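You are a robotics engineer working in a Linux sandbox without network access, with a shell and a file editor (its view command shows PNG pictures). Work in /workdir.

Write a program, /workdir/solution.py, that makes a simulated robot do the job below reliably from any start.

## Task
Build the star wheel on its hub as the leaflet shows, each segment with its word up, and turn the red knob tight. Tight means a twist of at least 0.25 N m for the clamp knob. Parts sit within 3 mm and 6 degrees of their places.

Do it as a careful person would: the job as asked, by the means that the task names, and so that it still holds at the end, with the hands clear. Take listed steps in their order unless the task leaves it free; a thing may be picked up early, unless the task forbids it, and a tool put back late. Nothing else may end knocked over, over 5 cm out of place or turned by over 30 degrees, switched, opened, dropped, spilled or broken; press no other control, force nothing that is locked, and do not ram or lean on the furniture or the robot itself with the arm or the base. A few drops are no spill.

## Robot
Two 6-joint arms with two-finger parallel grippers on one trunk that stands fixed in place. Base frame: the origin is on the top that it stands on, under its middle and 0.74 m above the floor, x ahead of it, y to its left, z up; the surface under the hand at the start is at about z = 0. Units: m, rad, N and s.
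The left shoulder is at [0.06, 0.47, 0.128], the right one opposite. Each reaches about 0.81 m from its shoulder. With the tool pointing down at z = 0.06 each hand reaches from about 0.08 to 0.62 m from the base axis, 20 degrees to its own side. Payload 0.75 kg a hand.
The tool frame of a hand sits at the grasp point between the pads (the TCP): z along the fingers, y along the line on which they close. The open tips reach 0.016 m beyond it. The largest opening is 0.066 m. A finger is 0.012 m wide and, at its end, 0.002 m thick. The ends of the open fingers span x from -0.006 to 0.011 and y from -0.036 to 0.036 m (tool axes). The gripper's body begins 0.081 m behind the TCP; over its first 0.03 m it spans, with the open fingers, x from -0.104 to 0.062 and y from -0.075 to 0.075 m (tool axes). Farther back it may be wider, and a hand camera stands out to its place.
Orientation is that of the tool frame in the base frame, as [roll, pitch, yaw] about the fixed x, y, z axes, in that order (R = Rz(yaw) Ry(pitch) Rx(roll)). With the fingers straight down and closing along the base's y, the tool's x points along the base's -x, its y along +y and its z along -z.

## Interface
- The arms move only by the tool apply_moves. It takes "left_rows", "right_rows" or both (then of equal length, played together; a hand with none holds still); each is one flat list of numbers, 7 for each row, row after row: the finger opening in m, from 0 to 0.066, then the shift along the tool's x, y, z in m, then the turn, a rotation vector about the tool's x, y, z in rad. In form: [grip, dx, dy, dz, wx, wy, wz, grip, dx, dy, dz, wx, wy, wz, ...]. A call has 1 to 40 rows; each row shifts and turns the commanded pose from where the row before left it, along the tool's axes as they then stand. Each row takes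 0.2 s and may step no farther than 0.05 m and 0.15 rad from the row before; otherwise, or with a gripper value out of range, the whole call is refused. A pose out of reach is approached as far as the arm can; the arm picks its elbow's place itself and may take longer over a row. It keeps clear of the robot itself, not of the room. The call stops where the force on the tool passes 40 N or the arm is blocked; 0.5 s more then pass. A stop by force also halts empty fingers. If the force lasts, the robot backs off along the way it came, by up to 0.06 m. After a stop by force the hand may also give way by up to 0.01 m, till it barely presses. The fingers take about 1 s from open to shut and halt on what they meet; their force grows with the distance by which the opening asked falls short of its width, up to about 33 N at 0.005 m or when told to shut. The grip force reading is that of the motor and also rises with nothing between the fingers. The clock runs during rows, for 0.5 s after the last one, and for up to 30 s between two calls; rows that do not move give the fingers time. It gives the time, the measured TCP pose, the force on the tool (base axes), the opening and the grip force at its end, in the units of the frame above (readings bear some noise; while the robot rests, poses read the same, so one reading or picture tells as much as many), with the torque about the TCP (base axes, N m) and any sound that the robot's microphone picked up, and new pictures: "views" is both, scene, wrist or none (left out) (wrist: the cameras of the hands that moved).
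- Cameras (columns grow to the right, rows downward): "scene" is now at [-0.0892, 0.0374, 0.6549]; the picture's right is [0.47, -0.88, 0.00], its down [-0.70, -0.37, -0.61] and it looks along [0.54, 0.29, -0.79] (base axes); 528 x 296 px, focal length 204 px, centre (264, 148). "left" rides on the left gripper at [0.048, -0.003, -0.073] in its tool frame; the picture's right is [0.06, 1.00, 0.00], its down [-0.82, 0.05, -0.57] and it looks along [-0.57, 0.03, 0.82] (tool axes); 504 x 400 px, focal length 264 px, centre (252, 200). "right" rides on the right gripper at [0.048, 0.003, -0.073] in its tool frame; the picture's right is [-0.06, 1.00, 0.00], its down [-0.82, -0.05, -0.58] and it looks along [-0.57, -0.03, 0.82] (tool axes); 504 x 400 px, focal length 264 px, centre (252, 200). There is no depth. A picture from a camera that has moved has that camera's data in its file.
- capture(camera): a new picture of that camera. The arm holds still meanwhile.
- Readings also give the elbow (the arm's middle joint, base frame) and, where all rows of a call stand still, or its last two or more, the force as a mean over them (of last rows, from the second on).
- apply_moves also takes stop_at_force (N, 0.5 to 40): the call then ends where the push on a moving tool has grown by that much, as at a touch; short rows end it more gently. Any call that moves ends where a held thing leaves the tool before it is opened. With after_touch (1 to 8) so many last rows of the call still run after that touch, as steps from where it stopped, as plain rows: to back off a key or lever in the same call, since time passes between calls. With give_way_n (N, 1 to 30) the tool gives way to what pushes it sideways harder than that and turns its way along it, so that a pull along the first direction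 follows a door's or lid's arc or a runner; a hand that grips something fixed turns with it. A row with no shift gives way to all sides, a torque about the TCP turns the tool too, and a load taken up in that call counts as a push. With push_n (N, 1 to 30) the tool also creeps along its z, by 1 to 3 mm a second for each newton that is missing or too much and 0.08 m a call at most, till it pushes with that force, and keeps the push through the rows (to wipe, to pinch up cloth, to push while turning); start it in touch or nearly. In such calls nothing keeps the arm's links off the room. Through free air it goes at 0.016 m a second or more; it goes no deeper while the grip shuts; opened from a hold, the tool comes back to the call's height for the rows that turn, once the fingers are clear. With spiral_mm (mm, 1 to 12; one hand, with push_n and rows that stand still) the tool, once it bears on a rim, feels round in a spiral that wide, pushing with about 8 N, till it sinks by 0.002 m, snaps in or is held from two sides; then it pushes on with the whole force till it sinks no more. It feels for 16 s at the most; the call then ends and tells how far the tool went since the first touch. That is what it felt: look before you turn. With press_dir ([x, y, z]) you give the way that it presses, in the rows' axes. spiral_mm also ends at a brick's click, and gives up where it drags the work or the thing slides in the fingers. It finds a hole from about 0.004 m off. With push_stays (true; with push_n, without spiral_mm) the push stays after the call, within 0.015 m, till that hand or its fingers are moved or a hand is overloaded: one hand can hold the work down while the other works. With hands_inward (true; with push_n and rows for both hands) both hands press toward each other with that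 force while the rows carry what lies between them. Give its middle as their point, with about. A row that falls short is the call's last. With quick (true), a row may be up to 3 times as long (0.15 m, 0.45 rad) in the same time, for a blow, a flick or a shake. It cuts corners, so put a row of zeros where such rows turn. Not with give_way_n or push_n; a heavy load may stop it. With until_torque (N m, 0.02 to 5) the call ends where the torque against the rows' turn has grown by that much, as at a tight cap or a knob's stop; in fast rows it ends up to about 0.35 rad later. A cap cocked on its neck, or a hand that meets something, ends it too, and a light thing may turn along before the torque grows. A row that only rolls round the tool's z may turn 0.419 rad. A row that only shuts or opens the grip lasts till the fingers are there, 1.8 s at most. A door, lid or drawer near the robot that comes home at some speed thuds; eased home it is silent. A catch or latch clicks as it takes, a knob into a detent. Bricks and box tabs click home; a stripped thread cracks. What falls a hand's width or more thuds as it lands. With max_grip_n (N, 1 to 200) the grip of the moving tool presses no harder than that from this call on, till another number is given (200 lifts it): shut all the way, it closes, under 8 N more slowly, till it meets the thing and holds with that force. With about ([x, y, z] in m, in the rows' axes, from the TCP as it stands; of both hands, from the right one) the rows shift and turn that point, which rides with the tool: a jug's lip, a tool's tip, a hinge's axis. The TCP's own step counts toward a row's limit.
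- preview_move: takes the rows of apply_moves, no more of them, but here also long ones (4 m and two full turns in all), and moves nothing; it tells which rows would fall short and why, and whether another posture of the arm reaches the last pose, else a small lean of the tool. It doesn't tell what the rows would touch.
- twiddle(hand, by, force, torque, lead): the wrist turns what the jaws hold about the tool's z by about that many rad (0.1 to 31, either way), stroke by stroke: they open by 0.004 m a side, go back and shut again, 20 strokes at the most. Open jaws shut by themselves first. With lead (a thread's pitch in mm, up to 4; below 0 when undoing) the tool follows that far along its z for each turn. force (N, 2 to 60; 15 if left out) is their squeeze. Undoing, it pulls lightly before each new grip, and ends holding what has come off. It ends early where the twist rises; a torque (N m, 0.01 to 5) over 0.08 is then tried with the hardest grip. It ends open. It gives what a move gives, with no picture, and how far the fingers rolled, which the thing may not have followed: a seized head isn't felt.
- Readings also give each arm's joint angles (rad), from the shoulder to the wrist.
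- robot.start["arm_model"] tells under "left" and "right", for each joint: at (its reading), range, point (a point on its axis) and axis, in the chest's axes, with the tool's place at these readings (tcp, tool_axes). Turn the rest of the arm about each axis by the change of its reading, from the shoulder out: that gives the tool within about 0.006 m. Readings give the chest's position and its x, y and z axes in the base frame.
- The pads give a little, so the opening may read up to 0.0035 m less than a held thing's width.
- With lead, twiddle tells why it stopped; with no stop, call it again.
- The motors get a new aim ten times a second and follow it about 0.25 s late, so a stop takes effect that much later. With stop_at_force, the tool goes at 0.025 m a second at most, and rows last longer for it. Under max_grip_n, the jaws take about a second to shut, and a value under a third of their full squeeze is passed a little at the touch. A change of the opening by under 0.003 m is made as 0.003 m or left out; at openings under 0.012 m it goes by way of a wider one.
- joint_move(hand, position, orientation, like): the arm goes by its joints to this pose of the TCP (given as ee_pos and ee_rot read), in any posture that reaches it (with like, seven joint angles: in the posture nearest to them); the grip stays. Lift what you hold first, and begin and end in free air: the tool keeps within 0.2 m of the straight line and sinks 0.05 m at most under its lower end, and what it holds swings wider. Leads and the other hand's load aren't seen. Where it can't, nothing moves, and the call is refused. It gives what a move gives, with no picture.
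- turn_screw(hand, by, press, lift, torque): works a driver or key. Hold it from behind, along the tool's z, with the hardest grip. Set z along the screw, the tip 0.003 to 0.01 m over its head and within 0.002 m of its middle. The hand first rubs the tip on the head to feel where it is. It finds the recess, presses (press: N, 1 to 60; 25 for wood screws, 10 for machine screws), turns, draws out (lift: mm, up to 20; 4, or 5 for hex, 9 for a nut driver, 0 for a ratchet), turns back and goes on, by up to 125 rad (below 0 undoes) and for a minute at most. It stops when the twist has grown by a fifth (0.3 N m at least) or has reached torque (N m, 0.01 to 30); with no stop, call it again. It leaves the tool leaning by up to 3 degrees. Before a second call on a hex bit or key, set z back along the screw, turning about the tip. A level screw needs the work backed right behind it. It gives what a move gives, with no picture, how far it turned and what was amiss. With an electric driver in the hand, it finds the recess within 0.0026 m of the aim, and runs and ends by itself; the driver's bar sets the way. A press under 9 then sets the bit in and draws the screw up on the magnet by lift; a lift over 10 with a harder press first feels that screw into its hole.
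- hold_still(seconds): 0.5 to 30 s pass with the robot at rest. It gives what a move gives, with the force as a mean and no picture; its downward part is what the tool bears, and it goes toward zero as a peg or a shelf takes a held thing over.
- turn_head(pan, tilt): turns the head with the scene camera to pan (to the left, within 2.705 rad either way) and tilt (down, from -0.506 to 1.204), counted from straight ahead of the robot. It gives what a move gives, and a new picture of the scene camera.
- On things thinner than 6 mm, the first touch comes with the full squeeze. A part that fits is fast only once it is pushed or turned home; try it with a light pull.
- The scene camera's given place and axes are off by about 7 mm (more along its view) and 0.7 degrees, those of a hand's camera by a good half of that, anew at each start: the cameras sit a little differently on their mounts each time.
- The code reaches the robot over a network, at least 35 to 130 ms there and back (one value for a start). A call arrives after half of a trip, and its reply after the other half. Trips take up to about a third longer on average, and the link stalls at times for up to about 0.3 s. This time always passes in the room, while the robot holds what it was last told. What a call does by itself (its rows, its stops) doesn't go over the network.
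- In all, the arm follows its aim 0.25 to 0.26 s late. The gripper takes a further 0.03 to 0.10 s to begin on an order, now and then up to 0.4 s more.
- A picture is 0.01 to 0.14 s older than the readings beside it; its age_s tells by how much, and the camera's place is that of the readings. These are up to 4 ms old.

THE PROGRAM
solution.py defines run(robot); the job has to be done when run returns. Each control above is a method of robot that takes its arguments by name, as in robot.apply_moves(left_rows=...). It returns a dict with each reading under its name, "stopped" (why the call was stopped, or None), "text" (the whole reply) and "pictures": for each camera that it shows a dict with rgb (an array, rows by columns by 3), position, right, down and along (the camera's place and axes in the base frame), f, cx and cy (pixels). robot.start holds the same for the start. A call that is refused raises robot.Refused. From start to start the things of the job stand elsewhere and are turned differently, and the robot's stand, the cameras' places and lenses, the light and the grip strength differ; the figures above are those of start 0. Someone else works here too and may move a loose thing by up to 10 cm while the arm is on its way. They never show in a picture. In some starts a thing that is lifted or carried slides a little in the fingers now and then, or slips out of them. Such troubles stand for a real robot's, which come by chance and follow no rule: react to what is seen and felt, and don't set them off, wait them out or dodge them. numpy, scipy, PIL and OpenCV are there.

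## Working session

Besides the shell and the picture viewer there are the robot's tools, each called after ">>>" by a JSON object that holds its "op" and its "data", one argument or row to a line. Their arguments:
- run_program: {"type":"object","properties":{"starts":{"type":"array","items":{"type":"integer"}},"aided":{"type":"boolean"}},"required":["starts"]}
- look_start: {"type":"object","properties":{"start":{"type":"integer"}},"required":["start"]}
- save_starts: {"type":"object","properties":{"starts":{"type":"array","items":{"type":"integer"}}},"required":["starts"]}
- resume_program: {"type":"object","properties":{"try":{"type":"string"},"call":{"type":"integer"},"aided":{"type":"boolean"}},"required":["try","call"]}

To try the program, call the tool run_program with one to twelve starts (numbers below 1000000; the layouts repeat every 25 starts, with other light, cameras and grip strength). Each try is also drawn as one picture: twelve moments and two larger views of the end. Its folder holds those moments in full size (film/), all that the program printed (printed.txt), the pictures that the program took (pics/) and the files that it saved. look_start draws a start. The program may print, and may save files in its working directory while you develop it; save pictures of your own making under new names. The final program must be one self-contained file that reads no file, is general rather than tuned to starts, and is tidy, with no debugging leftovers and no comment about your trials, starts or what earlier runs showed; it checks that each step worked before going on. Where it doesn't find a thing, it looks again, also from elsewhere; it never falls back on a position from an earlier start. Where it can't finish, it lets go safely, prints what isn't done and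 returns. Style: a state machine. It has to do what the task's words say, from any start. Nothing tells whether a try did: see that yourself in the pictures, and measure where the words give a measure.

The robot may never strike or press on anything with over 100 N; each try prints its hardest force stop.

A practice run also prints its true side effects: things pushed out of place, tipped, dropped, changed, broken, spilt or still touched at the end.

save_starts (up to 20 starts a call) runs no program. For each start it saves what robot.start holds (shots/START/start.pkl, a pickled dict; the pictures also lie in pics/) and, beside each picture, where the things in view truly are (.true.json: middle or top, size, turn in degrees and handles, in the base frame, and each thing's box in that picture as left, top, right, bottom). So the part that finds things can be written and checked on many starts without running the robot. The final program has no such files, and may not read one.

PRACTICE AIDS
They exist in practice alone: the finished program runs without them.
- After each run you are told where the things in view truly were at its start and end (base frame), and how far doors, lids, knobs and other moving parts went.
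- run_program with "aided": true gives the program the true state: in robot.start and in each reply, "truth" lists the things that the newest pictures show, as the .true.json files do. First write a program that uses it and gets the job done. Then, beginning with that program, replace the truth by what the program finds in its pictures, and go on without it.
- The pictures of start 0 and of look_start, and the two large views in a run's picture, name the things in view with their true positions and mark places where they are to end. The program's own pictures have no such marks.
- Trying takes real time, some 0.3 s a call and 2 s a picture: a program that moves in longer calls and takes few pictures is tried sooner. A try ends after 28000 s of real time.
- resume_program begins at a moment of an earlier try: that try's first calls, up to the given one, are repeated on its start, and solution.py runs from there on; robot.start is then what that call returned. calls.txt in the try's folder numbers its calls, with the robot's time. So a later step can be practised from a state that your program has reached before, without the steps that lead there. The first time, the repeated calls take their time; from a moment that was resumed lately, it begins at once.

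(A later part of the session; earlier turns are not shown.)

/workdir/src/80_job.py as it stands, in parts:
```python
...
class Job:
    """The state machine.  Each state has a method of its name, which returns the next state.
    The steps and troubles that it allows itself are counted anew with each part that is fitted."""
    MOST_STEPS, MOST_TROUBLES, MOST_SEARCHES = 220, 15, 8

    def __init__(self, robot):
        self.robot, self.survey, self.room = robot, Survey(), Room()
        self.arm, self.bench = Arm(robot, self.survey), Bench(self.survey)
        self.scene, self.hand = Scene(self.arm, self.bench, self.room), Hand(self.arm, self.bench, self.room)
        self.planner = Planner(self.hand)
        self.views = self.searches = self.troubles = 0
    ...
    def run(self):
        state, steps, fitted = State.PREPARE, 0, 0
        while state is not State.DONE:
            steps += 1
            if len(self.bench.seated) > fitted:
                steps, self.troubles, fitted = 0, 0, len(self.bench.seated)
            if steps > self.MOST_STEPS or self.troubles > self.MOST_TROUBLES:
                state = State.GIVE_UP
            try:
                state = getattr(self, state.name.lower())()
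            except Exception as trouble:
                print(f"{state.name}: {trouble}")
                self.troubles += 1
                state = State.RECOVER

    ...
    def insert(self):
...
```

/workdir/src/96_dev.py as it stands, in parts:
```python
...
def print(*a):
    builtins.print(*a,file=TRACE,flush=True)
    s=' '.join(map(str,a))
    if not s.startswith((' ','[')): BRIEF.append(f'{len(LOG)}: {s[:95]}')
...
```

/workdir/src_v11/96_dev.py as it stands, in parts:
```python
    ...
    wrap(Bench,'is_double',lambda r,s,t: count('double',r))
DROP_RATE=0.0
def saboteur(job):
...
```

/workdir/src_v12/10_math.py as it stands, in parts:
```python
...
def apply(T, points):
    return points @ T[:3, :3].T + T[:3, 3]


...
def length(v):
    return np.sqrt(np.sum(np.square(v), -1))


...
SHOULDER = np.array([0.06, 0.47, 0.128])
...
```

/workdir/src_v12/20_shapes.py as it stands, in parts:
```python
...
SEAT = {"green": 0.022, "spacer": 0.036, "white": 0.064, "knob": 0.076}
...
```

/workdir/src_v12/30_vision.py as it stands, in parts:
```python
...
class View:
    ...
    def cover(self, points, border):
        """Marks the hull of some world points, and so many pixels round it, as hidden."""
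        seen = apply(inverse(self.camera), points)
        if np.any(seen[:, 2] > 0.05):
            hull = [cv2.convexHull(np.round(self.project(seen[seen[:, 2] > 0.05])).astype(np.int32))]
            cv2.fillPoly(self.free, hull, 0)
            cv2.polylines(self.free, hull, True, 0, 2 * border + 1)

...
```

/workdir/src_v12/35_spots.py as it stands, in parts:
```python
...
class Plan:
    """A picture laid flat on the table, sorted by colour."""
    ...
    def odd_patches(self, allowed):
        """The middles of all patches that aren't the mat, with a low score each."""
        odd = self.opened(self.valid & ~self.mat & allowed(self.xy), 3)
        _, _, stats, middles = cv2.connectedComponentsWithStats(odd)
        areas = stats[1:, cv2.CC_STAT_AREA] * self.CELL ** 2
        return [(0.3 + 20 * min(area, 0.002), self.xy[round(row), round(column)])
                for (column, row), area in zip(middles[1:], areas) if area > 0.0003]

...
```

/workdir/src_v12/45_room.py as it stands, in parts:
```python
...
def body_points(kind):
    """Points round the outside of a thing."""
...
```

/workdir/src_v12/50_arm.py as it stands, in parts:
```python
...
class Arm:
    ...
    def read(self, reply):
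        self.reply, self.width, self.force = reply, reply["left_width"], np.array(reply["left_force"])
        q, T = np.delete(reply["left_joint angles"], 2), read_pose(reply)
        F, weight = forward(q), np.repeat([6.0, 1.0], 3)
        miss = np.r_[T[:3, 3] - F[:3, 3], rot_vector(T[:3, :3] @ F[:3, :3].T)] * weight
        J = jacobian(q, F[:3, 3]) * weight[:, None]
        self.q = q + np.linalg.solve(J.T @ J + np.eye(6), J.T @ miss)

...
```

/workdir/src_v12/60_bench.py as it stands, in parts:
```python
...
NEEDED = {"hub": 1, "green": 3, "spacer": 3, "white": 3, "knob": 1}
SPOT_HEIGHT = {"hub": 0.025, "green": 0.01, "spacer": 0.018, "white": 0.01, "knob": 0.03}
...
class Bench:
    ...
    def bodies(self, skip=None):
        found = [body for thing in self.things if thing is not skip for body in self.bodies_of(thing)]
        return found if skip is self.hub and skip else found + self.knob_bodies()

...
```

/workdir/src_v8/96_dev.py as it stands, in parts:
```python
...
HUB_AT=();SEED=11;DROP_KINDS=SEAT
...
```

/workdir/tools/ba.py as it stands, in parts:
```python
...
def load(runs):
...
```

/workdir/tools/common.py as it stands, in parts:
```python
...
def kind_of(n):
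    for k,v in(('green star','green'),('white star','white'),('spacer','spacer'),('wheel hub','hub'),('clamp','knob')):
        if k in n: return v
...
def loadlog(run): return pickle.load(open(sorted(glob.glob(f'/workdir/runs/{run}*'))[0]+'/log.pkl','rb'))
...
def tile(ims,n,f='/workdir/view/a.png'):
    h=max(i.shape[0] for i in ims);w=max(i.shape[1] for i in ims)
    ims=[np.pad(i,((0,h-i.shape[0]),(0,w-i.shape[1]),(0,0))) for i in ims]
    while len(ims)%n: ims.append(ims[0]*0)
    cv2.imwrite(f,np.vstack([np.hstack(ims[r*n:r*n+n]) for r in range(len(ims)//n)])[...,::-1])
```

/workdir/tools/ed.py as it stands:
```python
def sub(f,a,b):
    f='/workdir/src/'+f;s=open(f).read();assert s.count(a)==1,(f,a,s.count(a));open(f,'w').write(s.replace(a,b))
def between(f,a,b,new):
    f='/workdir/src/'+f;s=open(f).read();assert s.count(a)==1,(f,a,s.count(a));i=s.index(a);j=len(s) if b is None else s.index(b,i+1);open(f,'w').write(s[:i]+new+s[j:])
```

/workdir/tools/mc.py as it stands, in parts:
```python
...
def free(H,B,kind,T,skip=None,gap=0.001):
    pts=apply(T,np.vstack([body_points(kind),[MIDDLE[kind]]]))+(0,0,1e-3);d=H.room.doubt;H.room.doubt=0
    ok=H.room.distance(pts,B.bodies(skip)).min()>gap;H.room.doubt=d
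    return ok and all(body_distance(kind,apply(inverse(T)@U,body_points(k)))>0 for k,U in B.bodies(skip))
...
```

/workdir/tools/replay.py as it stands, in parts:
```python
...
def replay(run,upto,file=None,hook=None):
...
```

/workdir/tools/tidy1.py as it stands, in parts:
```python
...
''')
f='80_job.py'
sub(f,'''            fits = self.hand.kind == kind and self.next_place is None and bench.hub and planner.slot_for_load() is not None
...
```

```bash
cd /workdir; grep -v "^    " runs/052_start11117/trace.txt | tail -32 | cut -c1-150; grep -v "^    " runs/052_start11115/trace.txt | awk '/DROP white/{f=1} f' | head -50 | cut -c1-150; rm /tmp/findcases.pkl; cat > /tmp/f2.py <<'E'
import sys
exec(open('/workdir/tools/findbench.py').read().split("if __name__=='__main__':\n    kinds")[0])
for i,c in enumerate(C):
    if c[0].startswith('052') and (c[6] is None or '11115' in c[0]): print(i,c[0],c[1],c[2],c[7],c[8],c[6] is None)
E
python3 /tmp/f2.py
```

```text
[227] t=324 cpu=3.1 INSPECT S K S W W H W
[237] t=327 cpu=0.1 SEARCH S K S W W H W s
[239] t=339 cpu=0.6 INSPECT S K S W W H W
INSPECT: no place to look from
[243] t=342 cpu=0.0 RECOVER 
[246] t=347 cpu=0.1 SEARCH S K S W W H W s
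[248] t=370 cpu=3.2 INSPECT S K S W W H W
[258] t=377 cpu=0.1 SEARCH S K S W W H W s
[260] t=399 cpu=3.4 INSPECT S K S W W H W
[270] t=403 cpu=0.1 SEARCH S K S W W H W s
[272] t=410 cpu=0.6 INSPECT S K S W W H W
INSPECT: no place to look from
[276] t=415 cpu=0.0 RECOVER 
[280] t=420 cpu=0.2 SEARCH S K S W W H W s
[282] t=433 cpu=0.9 INSPECT S K S W W H W
INSPECT: no place to look from
[286] t=437 cpu=0.0 RECOVER 
[289] t=441 cpu=0.2 SEARCH S K S W W H W s
[291] t=466 cpu=5.8 INSPECT S K S W W H W
[301] t=477 cpu=0.5 REACH 
[312] t=481 cpu=0.1 GRASP spacer askew None cost 0.00 fetch False w 0.0267 slide [  0.   1.   2.  18.   4. -12.]
[316] t=509 cpu=3.6 INSERT 
[342] t=511 cpu=1.6 VERIFY 
[344] t=520 cpu=0.5 REACH 
[354] t=525 cpu=0.1 GRASP spacer askew None cost 0.00 fetch False w 0.0264 slide [  0.   1.   1.   9.   4. -47.]
[358] t=557 cpu=2.8 INSERT 
[384] t=560 cpu=1.8 VERIFY 
Not done: 1 x spacer not on the hub.
Not done: 3 x white segment not on the hub.
Not done: 1 x knob not on the hub.
Not done: the knob isn't tight.
[386] t=564 cpu=0.1 GIVE_UP 
DROP white [0.388 0.08  0.19 ]
[628] t=879 cpu=0.1 INSERT 
INSERT: dropped on purpose
[631] t=883 cpu=0.0 RECOVER 
[635] t=886 cpu=0.2 SEARCH K H W w
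[637] t=890 cpu=1.4 INSPECT K H W W
The white segment is no longer where it was.
[639] t=898 cpu=1.0 REACH 
[646] t=902 cpu=0.2 SEARCH K H W w
[648] t=926 cpu=11.9 INSPECT K H W W*
[658] t=942 cpu=0.3 REACH 
[667] t=950 cpu=0.1 GRASP white askew [ 0.09  -0.005  0.996 -0.   ] cost 0.09 fetch True w 0.0523 slide [  0.   0.  -0.  -2. -11.  -0.]
[674] t=961 cpu=0.2 PARK 
[681] t=966 cpu=0.8 INSPECT K H W W
[683] t=978 cpu=0.6 REACH 
[694] t=984 cpu=0.1 GRASP white askew None cost 0.17 fetch False w 0.0517 slide [-1.  0.  2. -5.  6. -1.]
[699] t=1010 cpu=3.8 INSERT 
[722] t=1012 cpu=1.0 VERIFY 
[724] t=1024 cpu=0.6 REACH 
[731] t=1030 cpu=0.1 GRASP white askew None cost 0.17 fetch False w 0.0512 slide [-1.  0. -0.  2.  2. -2.]
DROP white [0.151 0.041 0.179]
[737] t=1039 cpu=0.1 INSERT 
INSERT: dropped on purpose
[740] t=1044 cpu=0.0 RECOVER 
[744] t=1047 cpu=0.2 SEARCH K H w
[746] t=1051 cpu=0.8 INSPECT K H W
[748] t=1060 cpu=0.6 REACH 
[757] t=1065 cpu=0.1 GRASP white askew None cost 0.00 fetch False w 0.0508 slide [-1.  0. -1. -7.  2. -4.]
[761] t=1100 cpu=9.3 INSERT 
[785] t=1102 cpu=1.4 VERIFY 
[787] t=1112 cpu=0.6 REACH 
[794] t=1119 cpu=0.1 GRASP knob askew None cost 0.00 fetch False w 0.0399 slide [-0.  1. -2.  8. 23.  2.]
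DROP knob [0.535 0.155 0.084]
[801] t=1125 cpu=0.1 INSERT 
INSERT: dropped on purpose
[804] t=1132 cpu=0.0 RECOVER 
[809] t=1135 cpu=0.2 SEARCH H k
[811] t=1139 cpu=0.7 INSPECT H K
[813] t=1152 cpu=0.6 REACH 
[824] t=1159 cpu=0.1 GRASP knob askew None cost 0.17 fetch False w 0.0399 slide [  0.   3.  -1.  27. -14.  -5.]
[831] t=1182 cpu=9.4 INSERT 
[845] t=1183 cpu=2.1 VERIFY 
[847] t=1424 cpu=3.5 SCREW 
[994] t=1450 cpu=0.2 TIGHTEN 
The star wheel is built and its knob is tight (0.44 N m).
[1021] t=1460 cpu=2.3 FINISH 
  note 43 apply_moves ['heard: thud']
  note 144 apply_moves ['heard: thud']
  note 629 apply_moves ['heard: thud']
  note 738 apply_moves ['heard: thud']
157 052_start11115 0 green [0.451, 0.266, 0.019] 168 False
158 052_start11115 1 green [0.224, 0.543, 0.033] 90 False
159 052_start11115 2 spacer [0.548, 0.356, 0.015] 90 False
160 052_start11115 3 spacer [0.307, 0.218, 0.015] 90 False
161 052_start11115 4 spacer [0.322, 0.242, 0.016] 90 False
162 052_start11115 5 white [0.512, 0.103, 0.009] 5 False
```

```bash
cd /workdir && grep -v "^    " runs/052_start11117/trace.txt | awk '/DROP spacer/{f=1} f' | head -12 | cut -c1-150; python3 - <<'E'
import sys;sys.path.insert(0,'/workdir/tools')
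from common import *
F=pickle.load(open('/workdir/runs/052_start11117/finds.pkl','rb'))
L=loadlog('052_start11117')
for f in F: print(f[0],[v[0] for v in f[1]],f[3])
print({(t['name'],tuple(t['centre']),t['tilt']) for l in L[215:300] for t in l[2].get('truth') or [] if kind_of(t['name'])=='spacer'})
ims=[L[i][2]['pictures']['scene']['rgb'] for i in range(215,300) if 'scene' in L[i][2].get('pictures',{})][:1]
ims=[cv2.resize(ims[0].astype(np.uint8),(504,283))]+[L[i][2]['pictures']['left']['rgb'].astype(np.uint8) for i in range(215,300) if 'left' in L[i][2].get('pictures',{})][:11]
tile([cv2.resize(i,None,fx=0.75,fy=0.75,interpolation=cv2.INTER_AREA) for i in ims],4)
E
cat src/65_scene.py
```

```text
DROP spacer [0.366 0.2   0.17 ]
[206] t=262 cpu=0.1 INSERT 
INSERT: dropped on purpose
[209] t=267 cpu=0.0 RECOVER 
[213] t=273 cpu=0.2 SEARCH S K S W W H W s
[215] t=295 cpu=3.1 INSPECT S K S W W H W
[225] t=300 cpu=0.1 SEARCH S K S W W H W s
[227] t=324 cpu=3.1 INSPECT S K S W W H W
[237] t=327 cpu=0.1 SEARCH S K S W W H W s
[239] t=339 cpu=0.6 INSPECT S K S W W H W
INSPECT: no place to look from
[243] t=342 cpu=0.0 RECOVER 
spacer [218, 220, 222, 224] [0.3651 0.1995]
spacer [230, 232, 234, 236] [0.3935 0.2034]
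spacer [251, 253, 255, 257] [0.3651 0.1995]
spacer [263, 265, 267, 269] [0.3935 0.2034]
spacer [294, 296, 298, 300] [0.3651 0.1995]
{('spacer block', (0.26, 0.374, 0.014), 0), ('spacer block', (0.274, 0.275, 0.014), 0), ('spacer block', (0.253, 0.096, 0.027), 90)}


# ---------------------------------------------------------------- the scene camera

class Scene:
    """The head's camera: it shows the furniture, and roughly where things are."""
    CUBE = np.array(list(itertools.product((-1, 1), repeat=3)))

    def __init__(self, arm, bench, room):
        self.arm, self.bench, self.room, self.fix = arm, bench, room, IDENTITY

    def look(self):
        view = View(self.arm.robot.capture(camera="scene")["pictures"]["scene"])
        view.camera = self.fix @ view.camera
        (T, places, _), corner = chain(self.arm.q), arm_corner(self.arm.q)
        links = ((SHOULDER * (1, 1, 0.3), SHOULDER, 0.05), (SHOULDER, corner, 0.022), (corner, places[2], 0.033),
                 (places[2], places[3], 0.033))
        for a, b, radius in links:
            view.cover(np.vstack([a + radius * self.CUBE, b + radius * self.CUBE]), 2)
        view.cover(apply(T, np.vstack([HAND_BALLS[:, :3], finger_points(OPEN)])), 10)
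        return view

    def find_furniture(self, view):
        """The wall can't run through the arm's foot: if it seems to, the camera's given pose is that far off."""
        plan = Plan(view, 0.0)
        wall = plan.wall()
        self.room.wall = wall @ flat(0, max(apply(inverse(wall), SHOULDER)[1] + FOOT_RADIUS, 0), 0)
        self.room.leaflet = plan.leaflet(wall)

    def align(self, view):
        """Corrects the camera's given pose by the things that the hand has measured."""
        bodies, pivot = self.bench.bodies(), pose(p=self.bench.centre(self.bench.hub))
        turned = [pivot @ flat(0, 0, yaw) @ inverse(pivot) for yaw in np.linspace(-0.08, 0.08, 9)]
        guess = inverse(view.camera) @ view.sweep(bodies, turned, 0.05, 0.003)[1]
        about_camera, about_waist = adjoint(inverse(guess)), adjoint(pose(p=SHOULDER))[:, 5]
        doubt = about_camera @ spread(0.008, 0.012) @ about_camera.T + 0.025 ** 2 * np.outer(about_waist, about_waist)
        fit = view.fit(bodies, guess, doubt, reach=7)
        if fit.share > 0.6:
            self.fix, view.camera = inverse(view.camera @ fit.T) @ self.fix, inverse(fit.T)
            self.find_furniture(view)
            self.room.doubt = 0.006

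    def vanished(self):
        """The things at whose places the bare mat shows."""
        view, things = self.look(), self.bench.things
        plan, eye = Plan(view, 0.0), view.camera[:3, 3]
        rays = [self.bench.centre(thing) - eye for thing in things]
        cells = [length(plan.xy - (eye - ray * eye[2] / ray[2])[:2]) < 0.012 for ray in rays]
        return [thing for thing, near in zip(things, cells) if plan.mat[near].sum() > 0.8 * near.sum()]

    def strange_places(self, carried):
        """Points of the table at which the picture shows neither the mat nor a measured thing."""
        view, bench = self.look(), self.bench
        for kind, T in [body for thing in bench.things if thing.measured for body in bench.bodies_of(thing)] + carried:
            view.cover(apply(T, body_points(kind)), 3)
        plan = Plan(view, 0.0)
        return plan.xy[plan.opened(plan.valid & ~plan.mat, 5) > 0]

    def on_table(self, xy):
        points = np.dstack([xy, np.zeros(xy.shape[:2])])
        ahead = self.room.leaflet is None or apply(inverse(self.room.leaflet), points)[..., 0] < -0.003
        return ahead & (apply(inverse(self.room.wall), points)[..., 1] < 0) & (xy[..., 0] > -0.02) \
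            & (length(xy - SHOULDER[:2]) > 0.115) & (length(xy - (0, SHOULDER[1])) > 0.14) & (length(xy) > 0.07)

    def spots(self, view, kinds, suspects):
        """Places where a picture shows an unknown thing of one of these kinds, the likeliest first.
        Places where one is suspected rank among them."""
        for kind, T in self.bench.bodies():
            view.cover(apply(T, body_points(kind)), 2)
        found = [(0.3, kind, xy) for kind, xy in suspects]
        for kind in kinds:
            parts = {part for part, _ in self.bench.seated if kind == "hub"}
            height = max([SPOT_HEIGHT[kind]] + [min(SEAT[part], 0.05) + 0.01 for part in parts])
            patches = Plan(view, height).spots(kind, parts | {kind}, self.on_table)
            if kind in dict(suspects):
                patches += Plan(view, 0.0).odd_patches(self.on_table)
            for score, xy in patches:
                found.append((score - 2.5 * max(length(xy - SHOULDER[:2]) - 0.5, 0) - 0.5 * (xy[1] < -0.1), kind, xy))
        return [(kind, xy) for _, kind, xy in sorted(found, key=lambda spot: -spot[0])]
```

View /workdir/view/a.png

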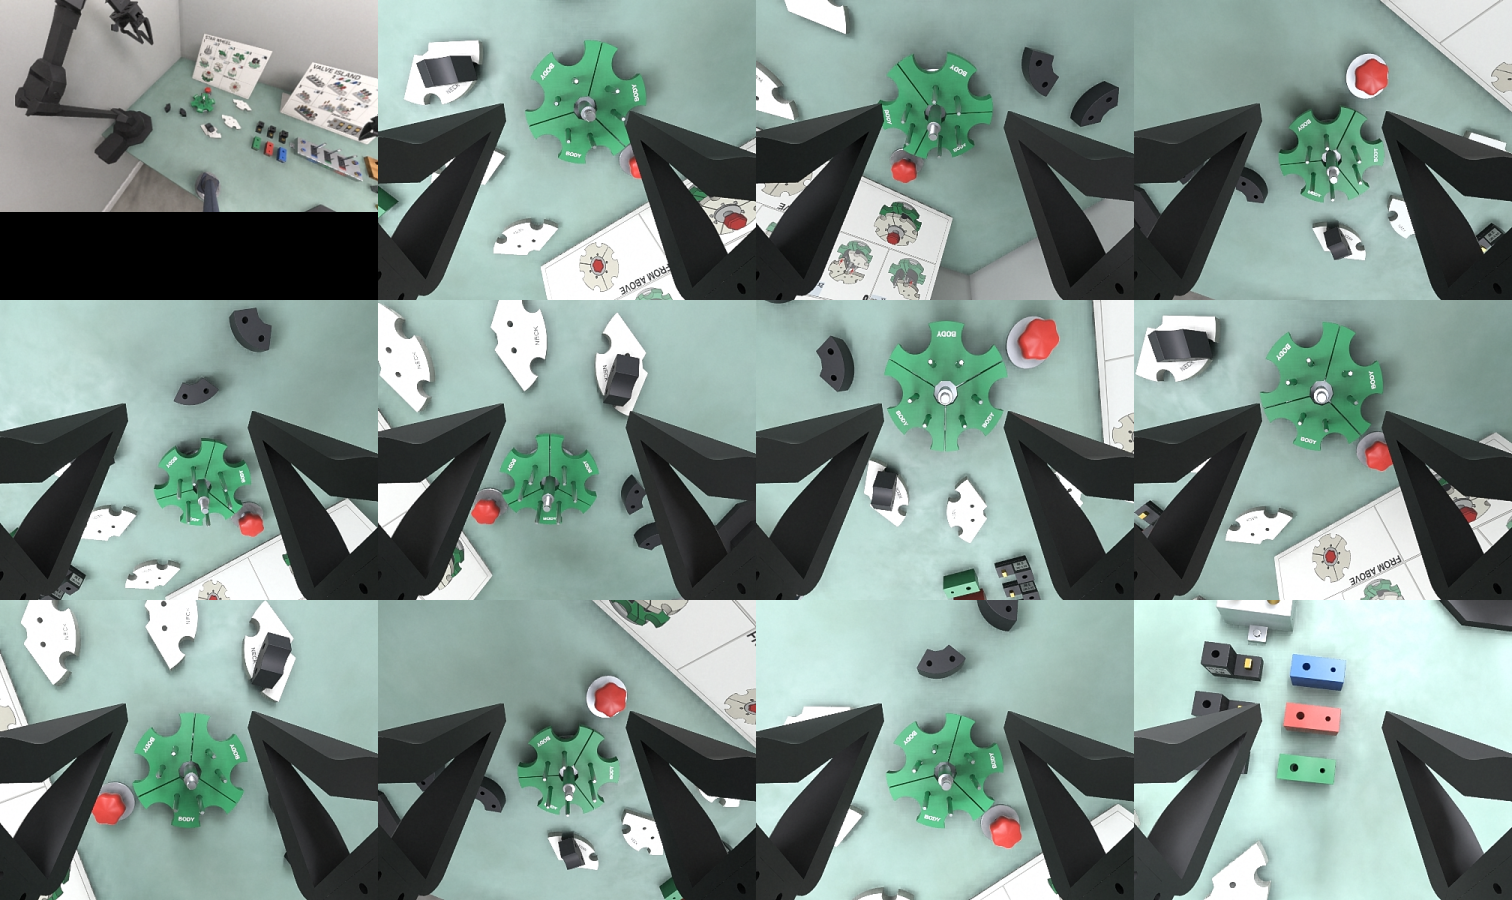

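```bash
cd /workdir && cat > /tmp/e.py <<'E'
import sys;sys.path.insert(0,'/workdir/tools')
from ed import *
between('65_scene.py','    def spots(self',None,'''    def plan_without(self, view, kinds, z):
        """A picture laid flat at the height z, without the known bodies of some kinds."""
        view = copy.copy(view)
        view.free = view.free.copy()
        for kind, T in self.bench.bodies():
            if kind in kinds:
                view.cover(apply(T, body_points(kind)), 2)
        return Plan(view, z)

    def spots(self, view, kinds, suspects):
        """Places where a picture shows an unknown thing of one of these kinds, the likeliest first.
        Places where one is suspected rank among them, and such a one may also lie on top of other things."""
        found = [(0.3, kind, xy) for kind, xy in suspects]
        for kind in kinds:
            parts = {part for part, _ in self.bench.seated if kind == "hub"}
            height = max([SPOT_HEIGHT[kind]] + [min(SEAT[part], 0.05) + 0.01 for part in parts])
            patches = self.plan_without(view, NEEDED, height).spots(kind, parts | {kind}, self.on_table)
            if kind in dict(suspects):
                patches += self.plan_without(view, NEEDED, 0.0).odd_patches(self.on_table)
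            if kind in dict(suspects) and kind != "hub":
                on_top = self.plan_without(view, (kind, "hub"), height + 0.012).spots(kind, {kind}, self.on_table)
                patches += [(score - 0.05, xy) for score, xy in on_top]
            for score, xy in patches:
                found.append((score - 2.5 * max(length(xy - SHOULDER[:2]) - 0.5, 0) - 0.5 * (xy[1] < -0.1), kind, xy))
        return [(kind, xy) for _, kind, xy in sorted(found, key=lambda spot: -spot[0])]
''')
sub('80_job.py','''    The steps and troubles that it allows itself are counted anew with each part that is fitted."""''','''    The steps, troubles and searches that it allows itself are counted anew with each part that is fitted."""''')
sub('80_job.py','''                steps, self.troubles, fitted = 0, 0, len(self.bench.seated)
''','''                steps, self.troubles, self.searches, fitted = 0, 0, 0, len(self.bench.seated)
''')
E
python3 /tmp/e.py; sed -n 1,40p src/10_math.py; cat src/30_vision.py | sed -n 1,70p
```

```text
"""Builds the star wheel on its hub with the left arm and turns the clamp knob tight.

The scene camera finds the things roughly.  The hand camera measures them by their edges, and the same
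measurements calibrate the arm.  Job, at the end of the file, is the state machine.
"""
import collections
import enum
import functools
import itertools

import cv2
import numpy as np
from scipy.spatial.transform import Rotation

PI = np.pi
UP = np.array([0.0, 0.0, 1.0])
DOWN = np.diag([-1.0, 1.0, -1.0])
IDENTITY = np.eye(4)


# ---------------------------------------------------------------- poses

def rot_x(a):
    c, s = np.cos(a), np.sin(a)
    return np.array([[1.0, 0, 0], [0, c, -s], [0, s, c]])


def rot_y(a):
    c, s = np.cos(a), np.sin(a)
    return np.array([[c, 0, s], [0, 1.0, 0], [-s, 0, c]])


def rot_z(a):
    c, s = np.cos(a), np.sin(a)
    return np.array([[c, -s, 0], [s, c, 0], [0, 0, 1.0]])


def rot_matrix(vector):
    return cv2.Rodrigues(np.array(vector, float))[0]


# ---------------------------------------------------------------- edges in pictures

class View:
    """One picture.  Bodies are given to it as (kind, pose in the camera's frame)."""

    def __init__(self, picture):
        self.rgb = picture["rgb"].astype(np.float32)
        self.f, self.centre = picture["f"], np.array([picture["cx"], picture["cy"]]) - 0.5
        axes = np.column_stack([picture["right"], picture["down"], picture["along"]])
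        self.camera = pose(Rotation.from_matrix(axes).as_matrix(), picture["position"])
        self.free = np.zeros(self.rgb.shape[:2], np.uint8)
        self.free[3:-3, 3:-3] = 1
        self.joints = self.field = None

    def project(self, points):
        return points[..., :2] / np.maximum(points[..., 2:], 0.01) * self.f + self.centre

    def rays(self, uv):
        """The directions, in the base frame, in which some pixels look."""
        return np.dstack([(uv - self.centre) / self.f, np.ones(uv.shape[:2])]) @ self.camera[:3, :3].T

    def lookup(self, image, uv):
        cell = np.clip(np.round(uv), 0, np.array(image.shape[1::-1]) - 1).astype(int)
        return image[cell[..., 1], cell[..., 0]]

    def cover(self, points, border):
        """Marks the hull of some world points, and so many pixels round it, as hidden."""
        seen = apply(inverse(self.camera), points)
        if np.any(seen[:, 2] > 0.05):
            hull = [cv2.convexHull(np.round(self.project(seen[seen[:, 2] > 0.05])).astype(np.int32))]
            cv2.fillPoly(self.free, hull, 0)
            cv2.polylines(self.free, hull, True, 0, 2 * border + 1)

    def normals(self, T, points, ways):
        """Where edge points lie in the picture, their normals there, and how long a millimetre of edge looks."""
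        uv = self.project(apply(T, points))
        run = self.project(apply(T, points + 0.001 * ways)) - uv
        size = length(run) + 1e-9
        return uv, run[:, ::-1] * (1, -1) / size[:, None], size

    def from_here(self, bodies):
        """Carries bodies from the base frame into the camera's."""
        return placed(inverse(self.camera), bodies)

    def visible_edges(self, members, T, others=(), framed=True):
        """Edge points and directions, in the frame T, of bodies that are fixed in that frame."""
        points, ways = [], []
        for kind, place in members:
            eye = inverse(T @ place)[:3, 3]
            for solid in SOLIDS[kind]:
                for p, w in solid.edges(eye):
                    points.append(apply(place, p))
                    ways.append(w @ place[:3, :3].T)
        points, ways = np.vstack(points), np.vstack(ways)
        uv, _, size = self.normals(T, points, ways)
        keep = (size > 0.04 * np.median(size)) & ((self.lookup(self.free, uv) > 0) | (not framed))
        keep[keep] = self.in_sight(apply(T, points[keep]), placed(T, members) + list(others))
        return points[keep], ways[keep]

    @staticmethod
    def in_sight(points, bodies):
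        """Which points, in the camera's frame, none of the bodies hides."""
        shown = np.ones(len(points), bool)
        for kind, place in bodies:
            if np.any(length(np.cross(points[shown], middle(kind, place))) < EXTENT[kind] * length(points[shown])):
                local, eye = apply(inverse(place), points[shown]), inverse(place)[:3, 3]
                shown[shown] = ~np.any([solid.hides(local, eye) for solid in SOLIDS[kind]], 0)
        return shown
```

```bash
cd /workdir && sed -i 's/^import collections$/import collections\nimport copy/' src/10_math.py && ./mk.sh && cat > /tmp/r.py <<'E'
import sys;sys.path.insert(0,'/workdir/tools')
from replay import *
run,upto=sys.argv[1],int(sys.argv[2])
def hook(G,job):
    f=job.scene.spots
    def g(view,kinds,suspects):
        r=f(view,kinds,suspects)
        if suspects: print(len(G['LOG']),[(k,xy.round(3).tolist()) for k,xy in r[:6]])
        return r
    job.scene.spots=g
replay(run,upto,'/workdir/solution.py',hook)
E
export OMP_NUM_THREADS=1; python3 /tmp/r.py 052_start11117 216 & python3 /tmp/r.py 052_start11120 1000 | head -30; wait
```

```text
2626 solution.py
51 [('green', [0.534, 0.437]), ('green', [0.522, 0.431]), ('green', [0.546, 0.446]), ('green', [0.553, 0.364]), ('green', [0.393, 0.203]), ('green', [0.306, -0.145])]
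114 [('green', [0.528, 0.341]), ('green', [0.516, 0.335]), ('green', [0.537, 0.347]), ('green', [0.56, 0.408]), ('green', [0.393, 0.203]), ('green', [0.306, -0.145])]
215 [('spacer', [0.258, 0.101]), ('spacer', [0.365, 0.2]), ('spacer', [0.394, 0.203]), ('spacer', [0.294, -0.25]), ('spacer', [0.405, -0.136]), ('spacer', [0.285, -0.25])]
rows differ 215
99 [('green', [0.399, 0.29]), ('green', [0.387, 0.287]), ('green', [0.405, 0.299]), ('green', [0.435, 0.328]), ('green', [0.37, 0.197]), ('green', [0.309, -0.145])]
173 [('green', [0.396, 0.293]), ('green', [0.387, 0.287]), ('green', [0.405, 0.299]), ('green', [0.402, 0.271]), ('green', [0.309, -0.145]), ('green', [0.3, -0.142])]
261 [('green', [0.468, 0.254]), ('green', [0.474, 0.248]), ('green', [0.438, 0.296]), ('green', [0.483, 0.257]), ('green', [0.37, 0.2]), ('green', [0.371, 0.197])]
rows differ 279
rows differ 323
325 [('spacer', [0.558, 0.317]), ('spacer', [0.549, 0.311]), ('spacer', [0.522, 0.284]), ('spacer', [0.371, 0.197]), ('spacer', [0.564, 0.323]), ('spacer', [0.468, 0.17])]
rows differ 325
rows differ 387
rows differ 408
rows differ 439
489 [('spacer', [0.159, 0.308]), ('spacer', [0.153, 0.302]), ('spacer', [0.165, 0.317]), ('spacer', [0.229, 0.361]), ('spacer', [0.37, 0.199]), ('spacer', [0.468, 0.173])]
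554 [('spacer', [0.12, 0.305]), ('spacer', [0.117, 0.299]), ('spacer', [0.129, 0.311]), ('spacer', [0.162, 0.317]), ('spacer', [0.373, 0.198]), ('spacer', [0.468, 0.173])]
rows differ 737
817 [('knob', [0.522, 0.179]), ('knob', [0.507, 0.176]), ('knob', [0.561, 0.167]), ('knob', [0.373, 0.197]), ('knob', [0.549, 0.182]), ('knob', [0.297, -0.199])]
rows differ 835
rows differ 988
```

```bash
cd /workdir && ls && cat mk.sh && cat src/96_dev.py && awk 'length>120' src/[1-8]*.py | head; ls runs 2>/dev/null | tail -5
```

```text
__pycache__
exp
final_v1.py
final_v2.py
final_v3.py
final_v4.py
final_v5.py
mk.sh
pics
runs
shots
solution.py
src
src_v0
src_v1
src_v10
src_v11
src_v12
src_v2
src_v3
src_v4
src_v5
src_v6
src_v7
src_v8
src_v9
start0
tools
view
#!/bin/sh
cd /workdir
python3 - "$1" <<'PY'
import glob,re,sys
files=sorted(glob.glob('src/[1-8]*.py' if sys.argv[1]=='final' else 'src/[1-9]*.py'))
open('solution.py','w').write('\n\n\n'.join(open(f).read().strip('\n') for f in files)+'\n')
PY
python3 -m py_compile solution.py && wc -l solution.py
def latest_truth():
    for n,kw,r in LOG[::-1]:
        if r.get('truth'): return [(kind_of(t['name']),t['centre'],t['yaw'],t['tilt']) for t in r['truth'] if kind_of(t['name'])]
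    return []
import builtins, copy
TRACE=open('trace.txt','w');BRIEF=[];FAILS=[];FINDS=[]
def print(*a):
    builtins.print(*a,file=TRACE,flush=True)
    s=' '.join(map(str,a))
    if not s.startswith((' ','[')): BRIEF.append(f'{len(LOG)}: {s[:95]}')
def trace(job):
    for st in State:
        name=st.name.lower()
        if hasattr(job,name):
            def g(f=getattr(job,name),st=st):
                t0=time.process_time();n0=len(LOG)
                try:
                    r=f();return r
                except Exception as e:
                    if not isinstance(e,Trouble):
                        import traceback;print('BUG',traceback.format_exc()[-600:])
                    raise
                finally:
                    if st is not State.CHOOSE or time.process_time()-t0>1.5:
                        x=''
                        if st.name in ('GRASP','DRAG'): x=f'{job.move.thing.kind} askew {None if job.move.thing.askew is None else job.move.thing.askew[2].round(3)} cost {job.move.cost:.2f} fetch {job.move.place is not None} w {job.arm.width} slide {None if job.hand.kind is None else (to_step(job.hand.grip.tool@job.hand.load)*1000).round(0)}'
                        if st in (State.INSPECT,State.SEARCH): x=' '.join((t.kind[0].upper() if t.measured else t.kind[0])+'*'*(t.askew is not None) for t in job.bench.things)
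                        if st is State.CALIBRATE: x=f'{(np.sqrt(np.diag(job.survey.covariance)[12:15])*1000).round(1)} {(job.survey.errors*1000).round(0)} doubt {job.room.doubt}'
                        print(f"[{n0}] t={job.arm.reply['clock']:.0f} cpu={time.process_time()-t0:.1f} {st.name} {x}")
            setattr(job,name,g)
    observe=job.bench.observe
    def watched(view,thing,*a,**k):
        S,B=job.survey,job.bench
        snap=(len(LOG)-1,S.errors.copy(),list(S.places),list(S.sightings),S.covariance.copy(),[dict(vars(t),tried=[]) for t in B.things],list(B.seated),B.things.index(thing),view.joints,view.free,a,k)
        r=observe(view,thing,*a,**k)
        if r is False: FAILS.append(snap);print('    observe failed',len(FAILS)-1,len(LOG)-1,thing.kind,snap[5][snap[7]]['measured'])
        return r
    job.bench.observe=watched
    locate=Finder.locate
    def spy(self,xy):
        T=locate(self,xy);FINDS.append((self.kind,[(v.picture_index,v.camera,v.free) for v in self.views],self.bodies,xy,T));return T
    Finder.locate=spy
    look=job.arm.look
    def look2():
        v=look();v.picture_index=len(LOG)-1;return v
    job.arm.look=look2
HEALTH=collections.Counter()
def health(job):
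    def wrap(owner,name,after):
        f=getattr(owner,name)
        def g(*a,**k):
            r=f(*a,**k);after(r,*a,**k);return r
        setattr(owner,name,g)
    def count(key,cond=True):
        if cond: HEALTH[key]+=1;print('    health',key,len(LOG)-1)
    wrap(Fitting,'enter',lambda r,s,o: count('reenter-'+s.kind,not r))
    wrap(Fitting,'press_home',lambda r,s,k,z: count('press'))
    wrap(Scene,'align',lambda r,s,v: (count('unaligned',s.room.doubt>0.01),count('noleaflet',s.room.leaflet is None)))
    wrap(Bench,'recognise',lambda r,s,t: count('overlooked-'+t.kind,t.overlooked))
    wrap(Bench,'height_on_hub',lambda r,s,v,k,sl: (count('unseen-'+k,r is None),print('    seen',k,r)))
    wrap(Finder,'locate',lambda r,s,xy: count('finder-'+s.kind+('' if r is not None else '-none')))
    wrap(Hand,'shift',lambda r,s,*a,**k: count('stop',bool(r) and 'left the tool' not in r))
    wrap(Arm,'twist',lambda r,s: print('    twist',round(r,2),s.force))
    wrap(Arm,'settle',lambda r,s,*a,**k: count('unsettled',not r and 'tries' not in k))
    wrap(Bench,'is_double',lambda r,s,t: count('double',r))
DROP_RATE=0.3
def saboteur(job):
    rng=np.random.default_rng(int(abs(job.robot.start['pictures']['scene']['position'][0])*1e6)%100000+SEED)
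    insert=job.insert;done=set()
    def g():
        hand,arm,bench=job.hand,job.arm,job.bench
        key=len(bench.seated)
        if key not in done and hand.kind in DROP_KINDS:
            done.add(key)
            a=middle(hand.kind,job.origin)[:2];d=lambda xy:job.room.distance(at_height(np.array([xy]),0.01))[0]
            if EDGE and d(a)<EDGE:
                way=np.array([d(a-e)-d(a+e) for e in np.eye(2)*0.002]);way/=length(way)
                for k in range(400):
                    xy=a+way*rng.uniform(0,min(0.06,d(a)))+rng.normal(size=2)*0.01
                    T=over(hand.kind,hand.load,hand_pose((0,0,0),rng.uniform(-PI,PI),rng.normal()*0.5,rng.normal()*0.3),xy)
                    T=moved(T,dz=rng.uniform(0.04,0.12));q=job.survey.joints(T)
                    if hand.fits(T,0.012) and hand.route(q) is not None:
                        hand.go(T);w=arm.width
                        print('DROP',hand.kind,middle(hand.kind,T@hand.load).round(3))
                        arm.set_grip(min(OPEN,w+0.012));arm.set_grip(0.0)
                        raise Trouble('dropped on purpose')
            if rng.random()<DROP_RATE:
                for _ in range(200):
                    a,b=middle(hand.kind,job.origin)[:2],bench.centre(bench.hub)[:2]
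                    xy=a+(b-a)*rng.uniform(0,1.0)+rng.normal(size=2)*0.015
                    T=over(hand.kind,hand.load,hand_pose((0,0,0),rng.uniform(-PI,PI),rng.normal()*0.5,rng.normal()*0.25),xy)
                    T=moved(T,dz=rng.uniform(0.05,0.17))
                    if hand.fits(T,0.022) and xy[1]>0.03: break
                hand.go(T);w=arm.width
                print('DROP',hand.kind,middle(hand.kind,T@hand.load).round(3))
                arm.set_grip(min(OPEN,w+0.012));arm.set_grip(0.0)
                raise Trouble('dropped on purpose')
        return insert()
    job.insert=g
    next_move=job.planner.next_move;shifted=set()
    def h(kind):
        key=len(job.bench.seated)
        if key in HUB_AT and key not in shifted:
            shifted.add(key);xy=job.bench.centre(job.bench.hub)[:2]+polar(0.09,rng.uniform(0,7))
            m=job.planner.fetching_plan(job.bench.hub,shunned=[('hub',flat(*xy,0))]);print('HUB MOVE',key,m.cost,m.thing and m.place[:2,3])
            if m.thing: return m
        return next_move(kind)
    job.planner.next_move=h
SEATED=[("green",k) for k in range(3)]+[("spacer",k) for k in range(3)]+[("white",0),("white",1)];HUB_AT=();EDGE=0.1;SKEW_SIZE=0;SEED=12;DROP_KINDS=SEAT
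def run(robot):
    resumed='left' not in robot.start['pictures'] or 'scene' not in robot.start['pictures']
    start=robot.start
    if resumed:
        start=dict(robot.hold_still(seconds=0.5));start['pictures']={c:robot.capture(camera=c)['pictures'][c] for c in('left','scene')}
    global SKEW
    if SKEW_SIZE:
        rng=np.random.default_rng(int(abs(start['pictures']['scene']['position'][0])*1e6)%100000+SEED)
        SKEW=(rot_matrix(rng.normal(size=3)*0.012*SKEW_SIZE/1.2),rng.normal(size=3)*0.006*SKEW_SIZE)
    robot=Logged(robot);robot.start=start;job=Job(robot)
    if SKEW_SIZE:
        calibrate,find=job.calibrate,job.scene.find_furniture
        def c():
            before=job.room.wall[1,3];r=calibrate()
            if job.calibrated:
                print('WALL',round(before,3),round(job.room.wall[1,3],3),job.room.doubt,'missing',job.missing(),'t',job.arm.reply['clock'])
                if job.room.doubt<0.01 and not job.missing(): return State.DONE
            return r
        job.calibrate=c
    job.bench.seated+=SEATED*resumed;saboteur(job);trace(job);health(job)
    try: job.run()
    finally:
        for i,(n,kw,r) in enumerate(LOG):
            e=[l for l in extra(r) if l and n!='start' and 'torque grew' not in l and 'changed by as much' not in l]
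            if e: print('  note',i,n,e)
        builtins.print('drops',sum('DROP' in b for b in BRIEF),'\n'.join([b for b in BRIEF if 'DROP' not in b and 'purpose' not in b and 'left the tool' not in b[:200] and 'the held thing' not in b][-4:]),dict(HEALTH,nofit=len(FAILS),empty=len(job.empty_spots)))
        pickle.dump(LOG,open('log.pkl','wb'))
        pickle.dump(FAILS,open('fails.pkl','wb'));pickle.dump(FINDS,open('finds.pkl','wb'))
        pickle.dump((job.survey.errors,job.survey.places,job.bench.seated),open('state.pkl','wb'))
052_start11110
052_start11111
052_start11115
052_start11117
052_start11120
```

```bash
cd /workdir && cp -r src src_v13 && python3 - <<'E'
import re
p='src/96_dev.py';s=open(p).read()
s=s.replace('SEATED=[("green",k) for k in range(3)]+[("spacer",k) for k in range(3)]+[("white",0),("white",1)];HUB_AT=();EDGE=0.1','SEATED=[("green",k) for k in range(3)];HUB_AT=();EDGE=0').replace('DROP_RATE=0.3','DROP_RATE=0.0')
open(p,'w').write(s)
E
grep -n "^SEATED\|^DROP_RATE" src/96_dev.py; ./mk.sh; sed -n 205,218p runs/052_start11117/calls.txt | cut -c1-150; grep -n "^\[2[01][0-9]\]\|DROP\|seated" runs/052_start11117/trace.txt | head -30
```

```text
66:DROP_RATE=0.0
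109:SEATED=[("green",k) for k in range(3)];HUB_AT=();EDGE=0;SKEW_SIZE=0;SEED=12;DROP_KINDS=SEAT
2626 solution.py
205 253.9 s capture
206 260.2 s apply_moves
207 261.1 s apply_moves
208 262.5 s apply_moves
209 264.2 s hold_still
210 264.9 s apply_moves
211 266.1 s apply_moves
212 267.3 s apply_moves
213 273.1 s apply_moves
214 273.2 s capture
215 276.6 s apply_moves
216 276.7 s capture
217 279.9 s apply_moves
218 280.0 s capture
13:DROP green [0.553 0.366 0.098]
26:DROP green [0.558 0.409 0.11 ]
43:[202] t=254 cpu=0.0 GRASP spacer askew None cost 0.00 fetch False w 0.0267 slide [  0.   2.   1.  11.  -1. -30.]
44:DROP spacer [0.366 0.2   0.17 ]
45:[206] t=262 cpu=0.1 INSERT 
47:[209] t=267 cpu=0.0 RECOVER 
48:[213] t=273 cpu=0.2 SEARCH S K S W W H W s
50:[215] t=295 cpu=3.1 INSPECT S K S W W H W
```

>>> {"op": "resume_program", "data": {
  "try": "052_start11117",
  "call": 212
}}

```text
start 11117: the program ran to its end; ended at 1106 s after 594 calls; force stops 0; side effects: none; picture: runs/053_start11117/film.png
truly, at the start (base frame, m): star wheel hub middle [0.389, 0.198, 0.046], turned -81.0 degrees; green star segment middle [0.282, 0.483, 0.007], turned 92.0 degrees; spacer block middle [0.274, 0.275, 0.014], turned 65.0 degrees; white star segment middle [0.246, 0.085, 0.006], turned 83.0 degrees; green star segment middle [0.379, 0.379, 0.007], turned 93.0 degrees; spacer block middle [0.129, 0.233, 0.014], turned -58.0 degrees; white star segment middle [0.354, 0.005, 0.006], turned -106.0 degrees; green star segment middle [0.499, 0.373, 0.007], turned -109.0 degrees; spacer block middle [0.26, 0.374, 0.014], turned 10.0 degrees; white star segment middle [0.507, -0.02, 0.006], turned -104.0 degrees; clamp knob middle [0.506, 0.215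, 0.018], turned -53.0 degrees; solenoid coil middle [0.396, -0.268, 0.015], turned -90.0 degrees; valve island leaflet middle [0.666, -0.452, 0.133], turned -90.0 degrees; blue valve middle [0.292, -0.268, 0.013], turned -90.0 degrees; fittings block middle [0.432, -0.698, 0.01], turned -90.0 degrees; pressure gauge middle [0.46, -0.733, 0.039], turned -90.0 degrees
truly, at the end (base frame, m): star wheel hub middle [0.389, 0.197, 0.046], turned -79.0 degrees; white star segment middle [0.402, 0.236, 0.07], turned 162.0 degrees; green star segment middle [0.402, 0.236, 0.029], turned 161.0 degrees; white star segment middle [0.349, 0.189, 0.07], turned -79.0 degrees; green star segment middle [0.349, 0.19, 0.029], turned -79.0 degrees; white star segment middle [0.415, 0.167, 0.07], turned 41.0 degrees; clamp knob middle [0.389, 0.197, 0.094], turned -69.0 degrees; solenoid coil middle [0.396, -0.268, 0.015], turned -90.0 degrees; valve island leaflet middle [0.666, -0.452, 0.133], turned -90.0 degrees; blue valve middle [0.292, -0.268, 0.013], turned -90.0 degrees; fittings block middle [0.432, -0.698, 0.01], turned -90.0 degrees; pressure gauge middle [0.46, -0.733, 0.039], turned -90.0 degrees; solenoid coil middle [0.396, -0.208, 0.015], turned -90.0 degrees; red valve middle [0.292, -0.208, 0.013], turned -90.0 degrees; solenoid coil middle [0.396, -0.148, 0.015], turned -90.0 degrees; green valve middle [0.292, -0.148, 0.013], turned -90.0 degrees
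drops 0 592: The star wheel is built and its knob is tight (0.53 N m). {'finder-spacer': 3, 'unsettled': 2, 'stop': 1, 'nofit': 16, 'empty': 0}
```

```bash
cd /workdir && ./mk.sh final && cp solution.py final_v6.py && awk 'length>120' solution.py | wc -l && grep -n "truth\|open(\|pickle\|DROP" solution.py | head; python3 -m pyflakes solution.py 2>&1 | head
```

```text
2460 solution.py
0
python3.13: No module named pyflakes
```

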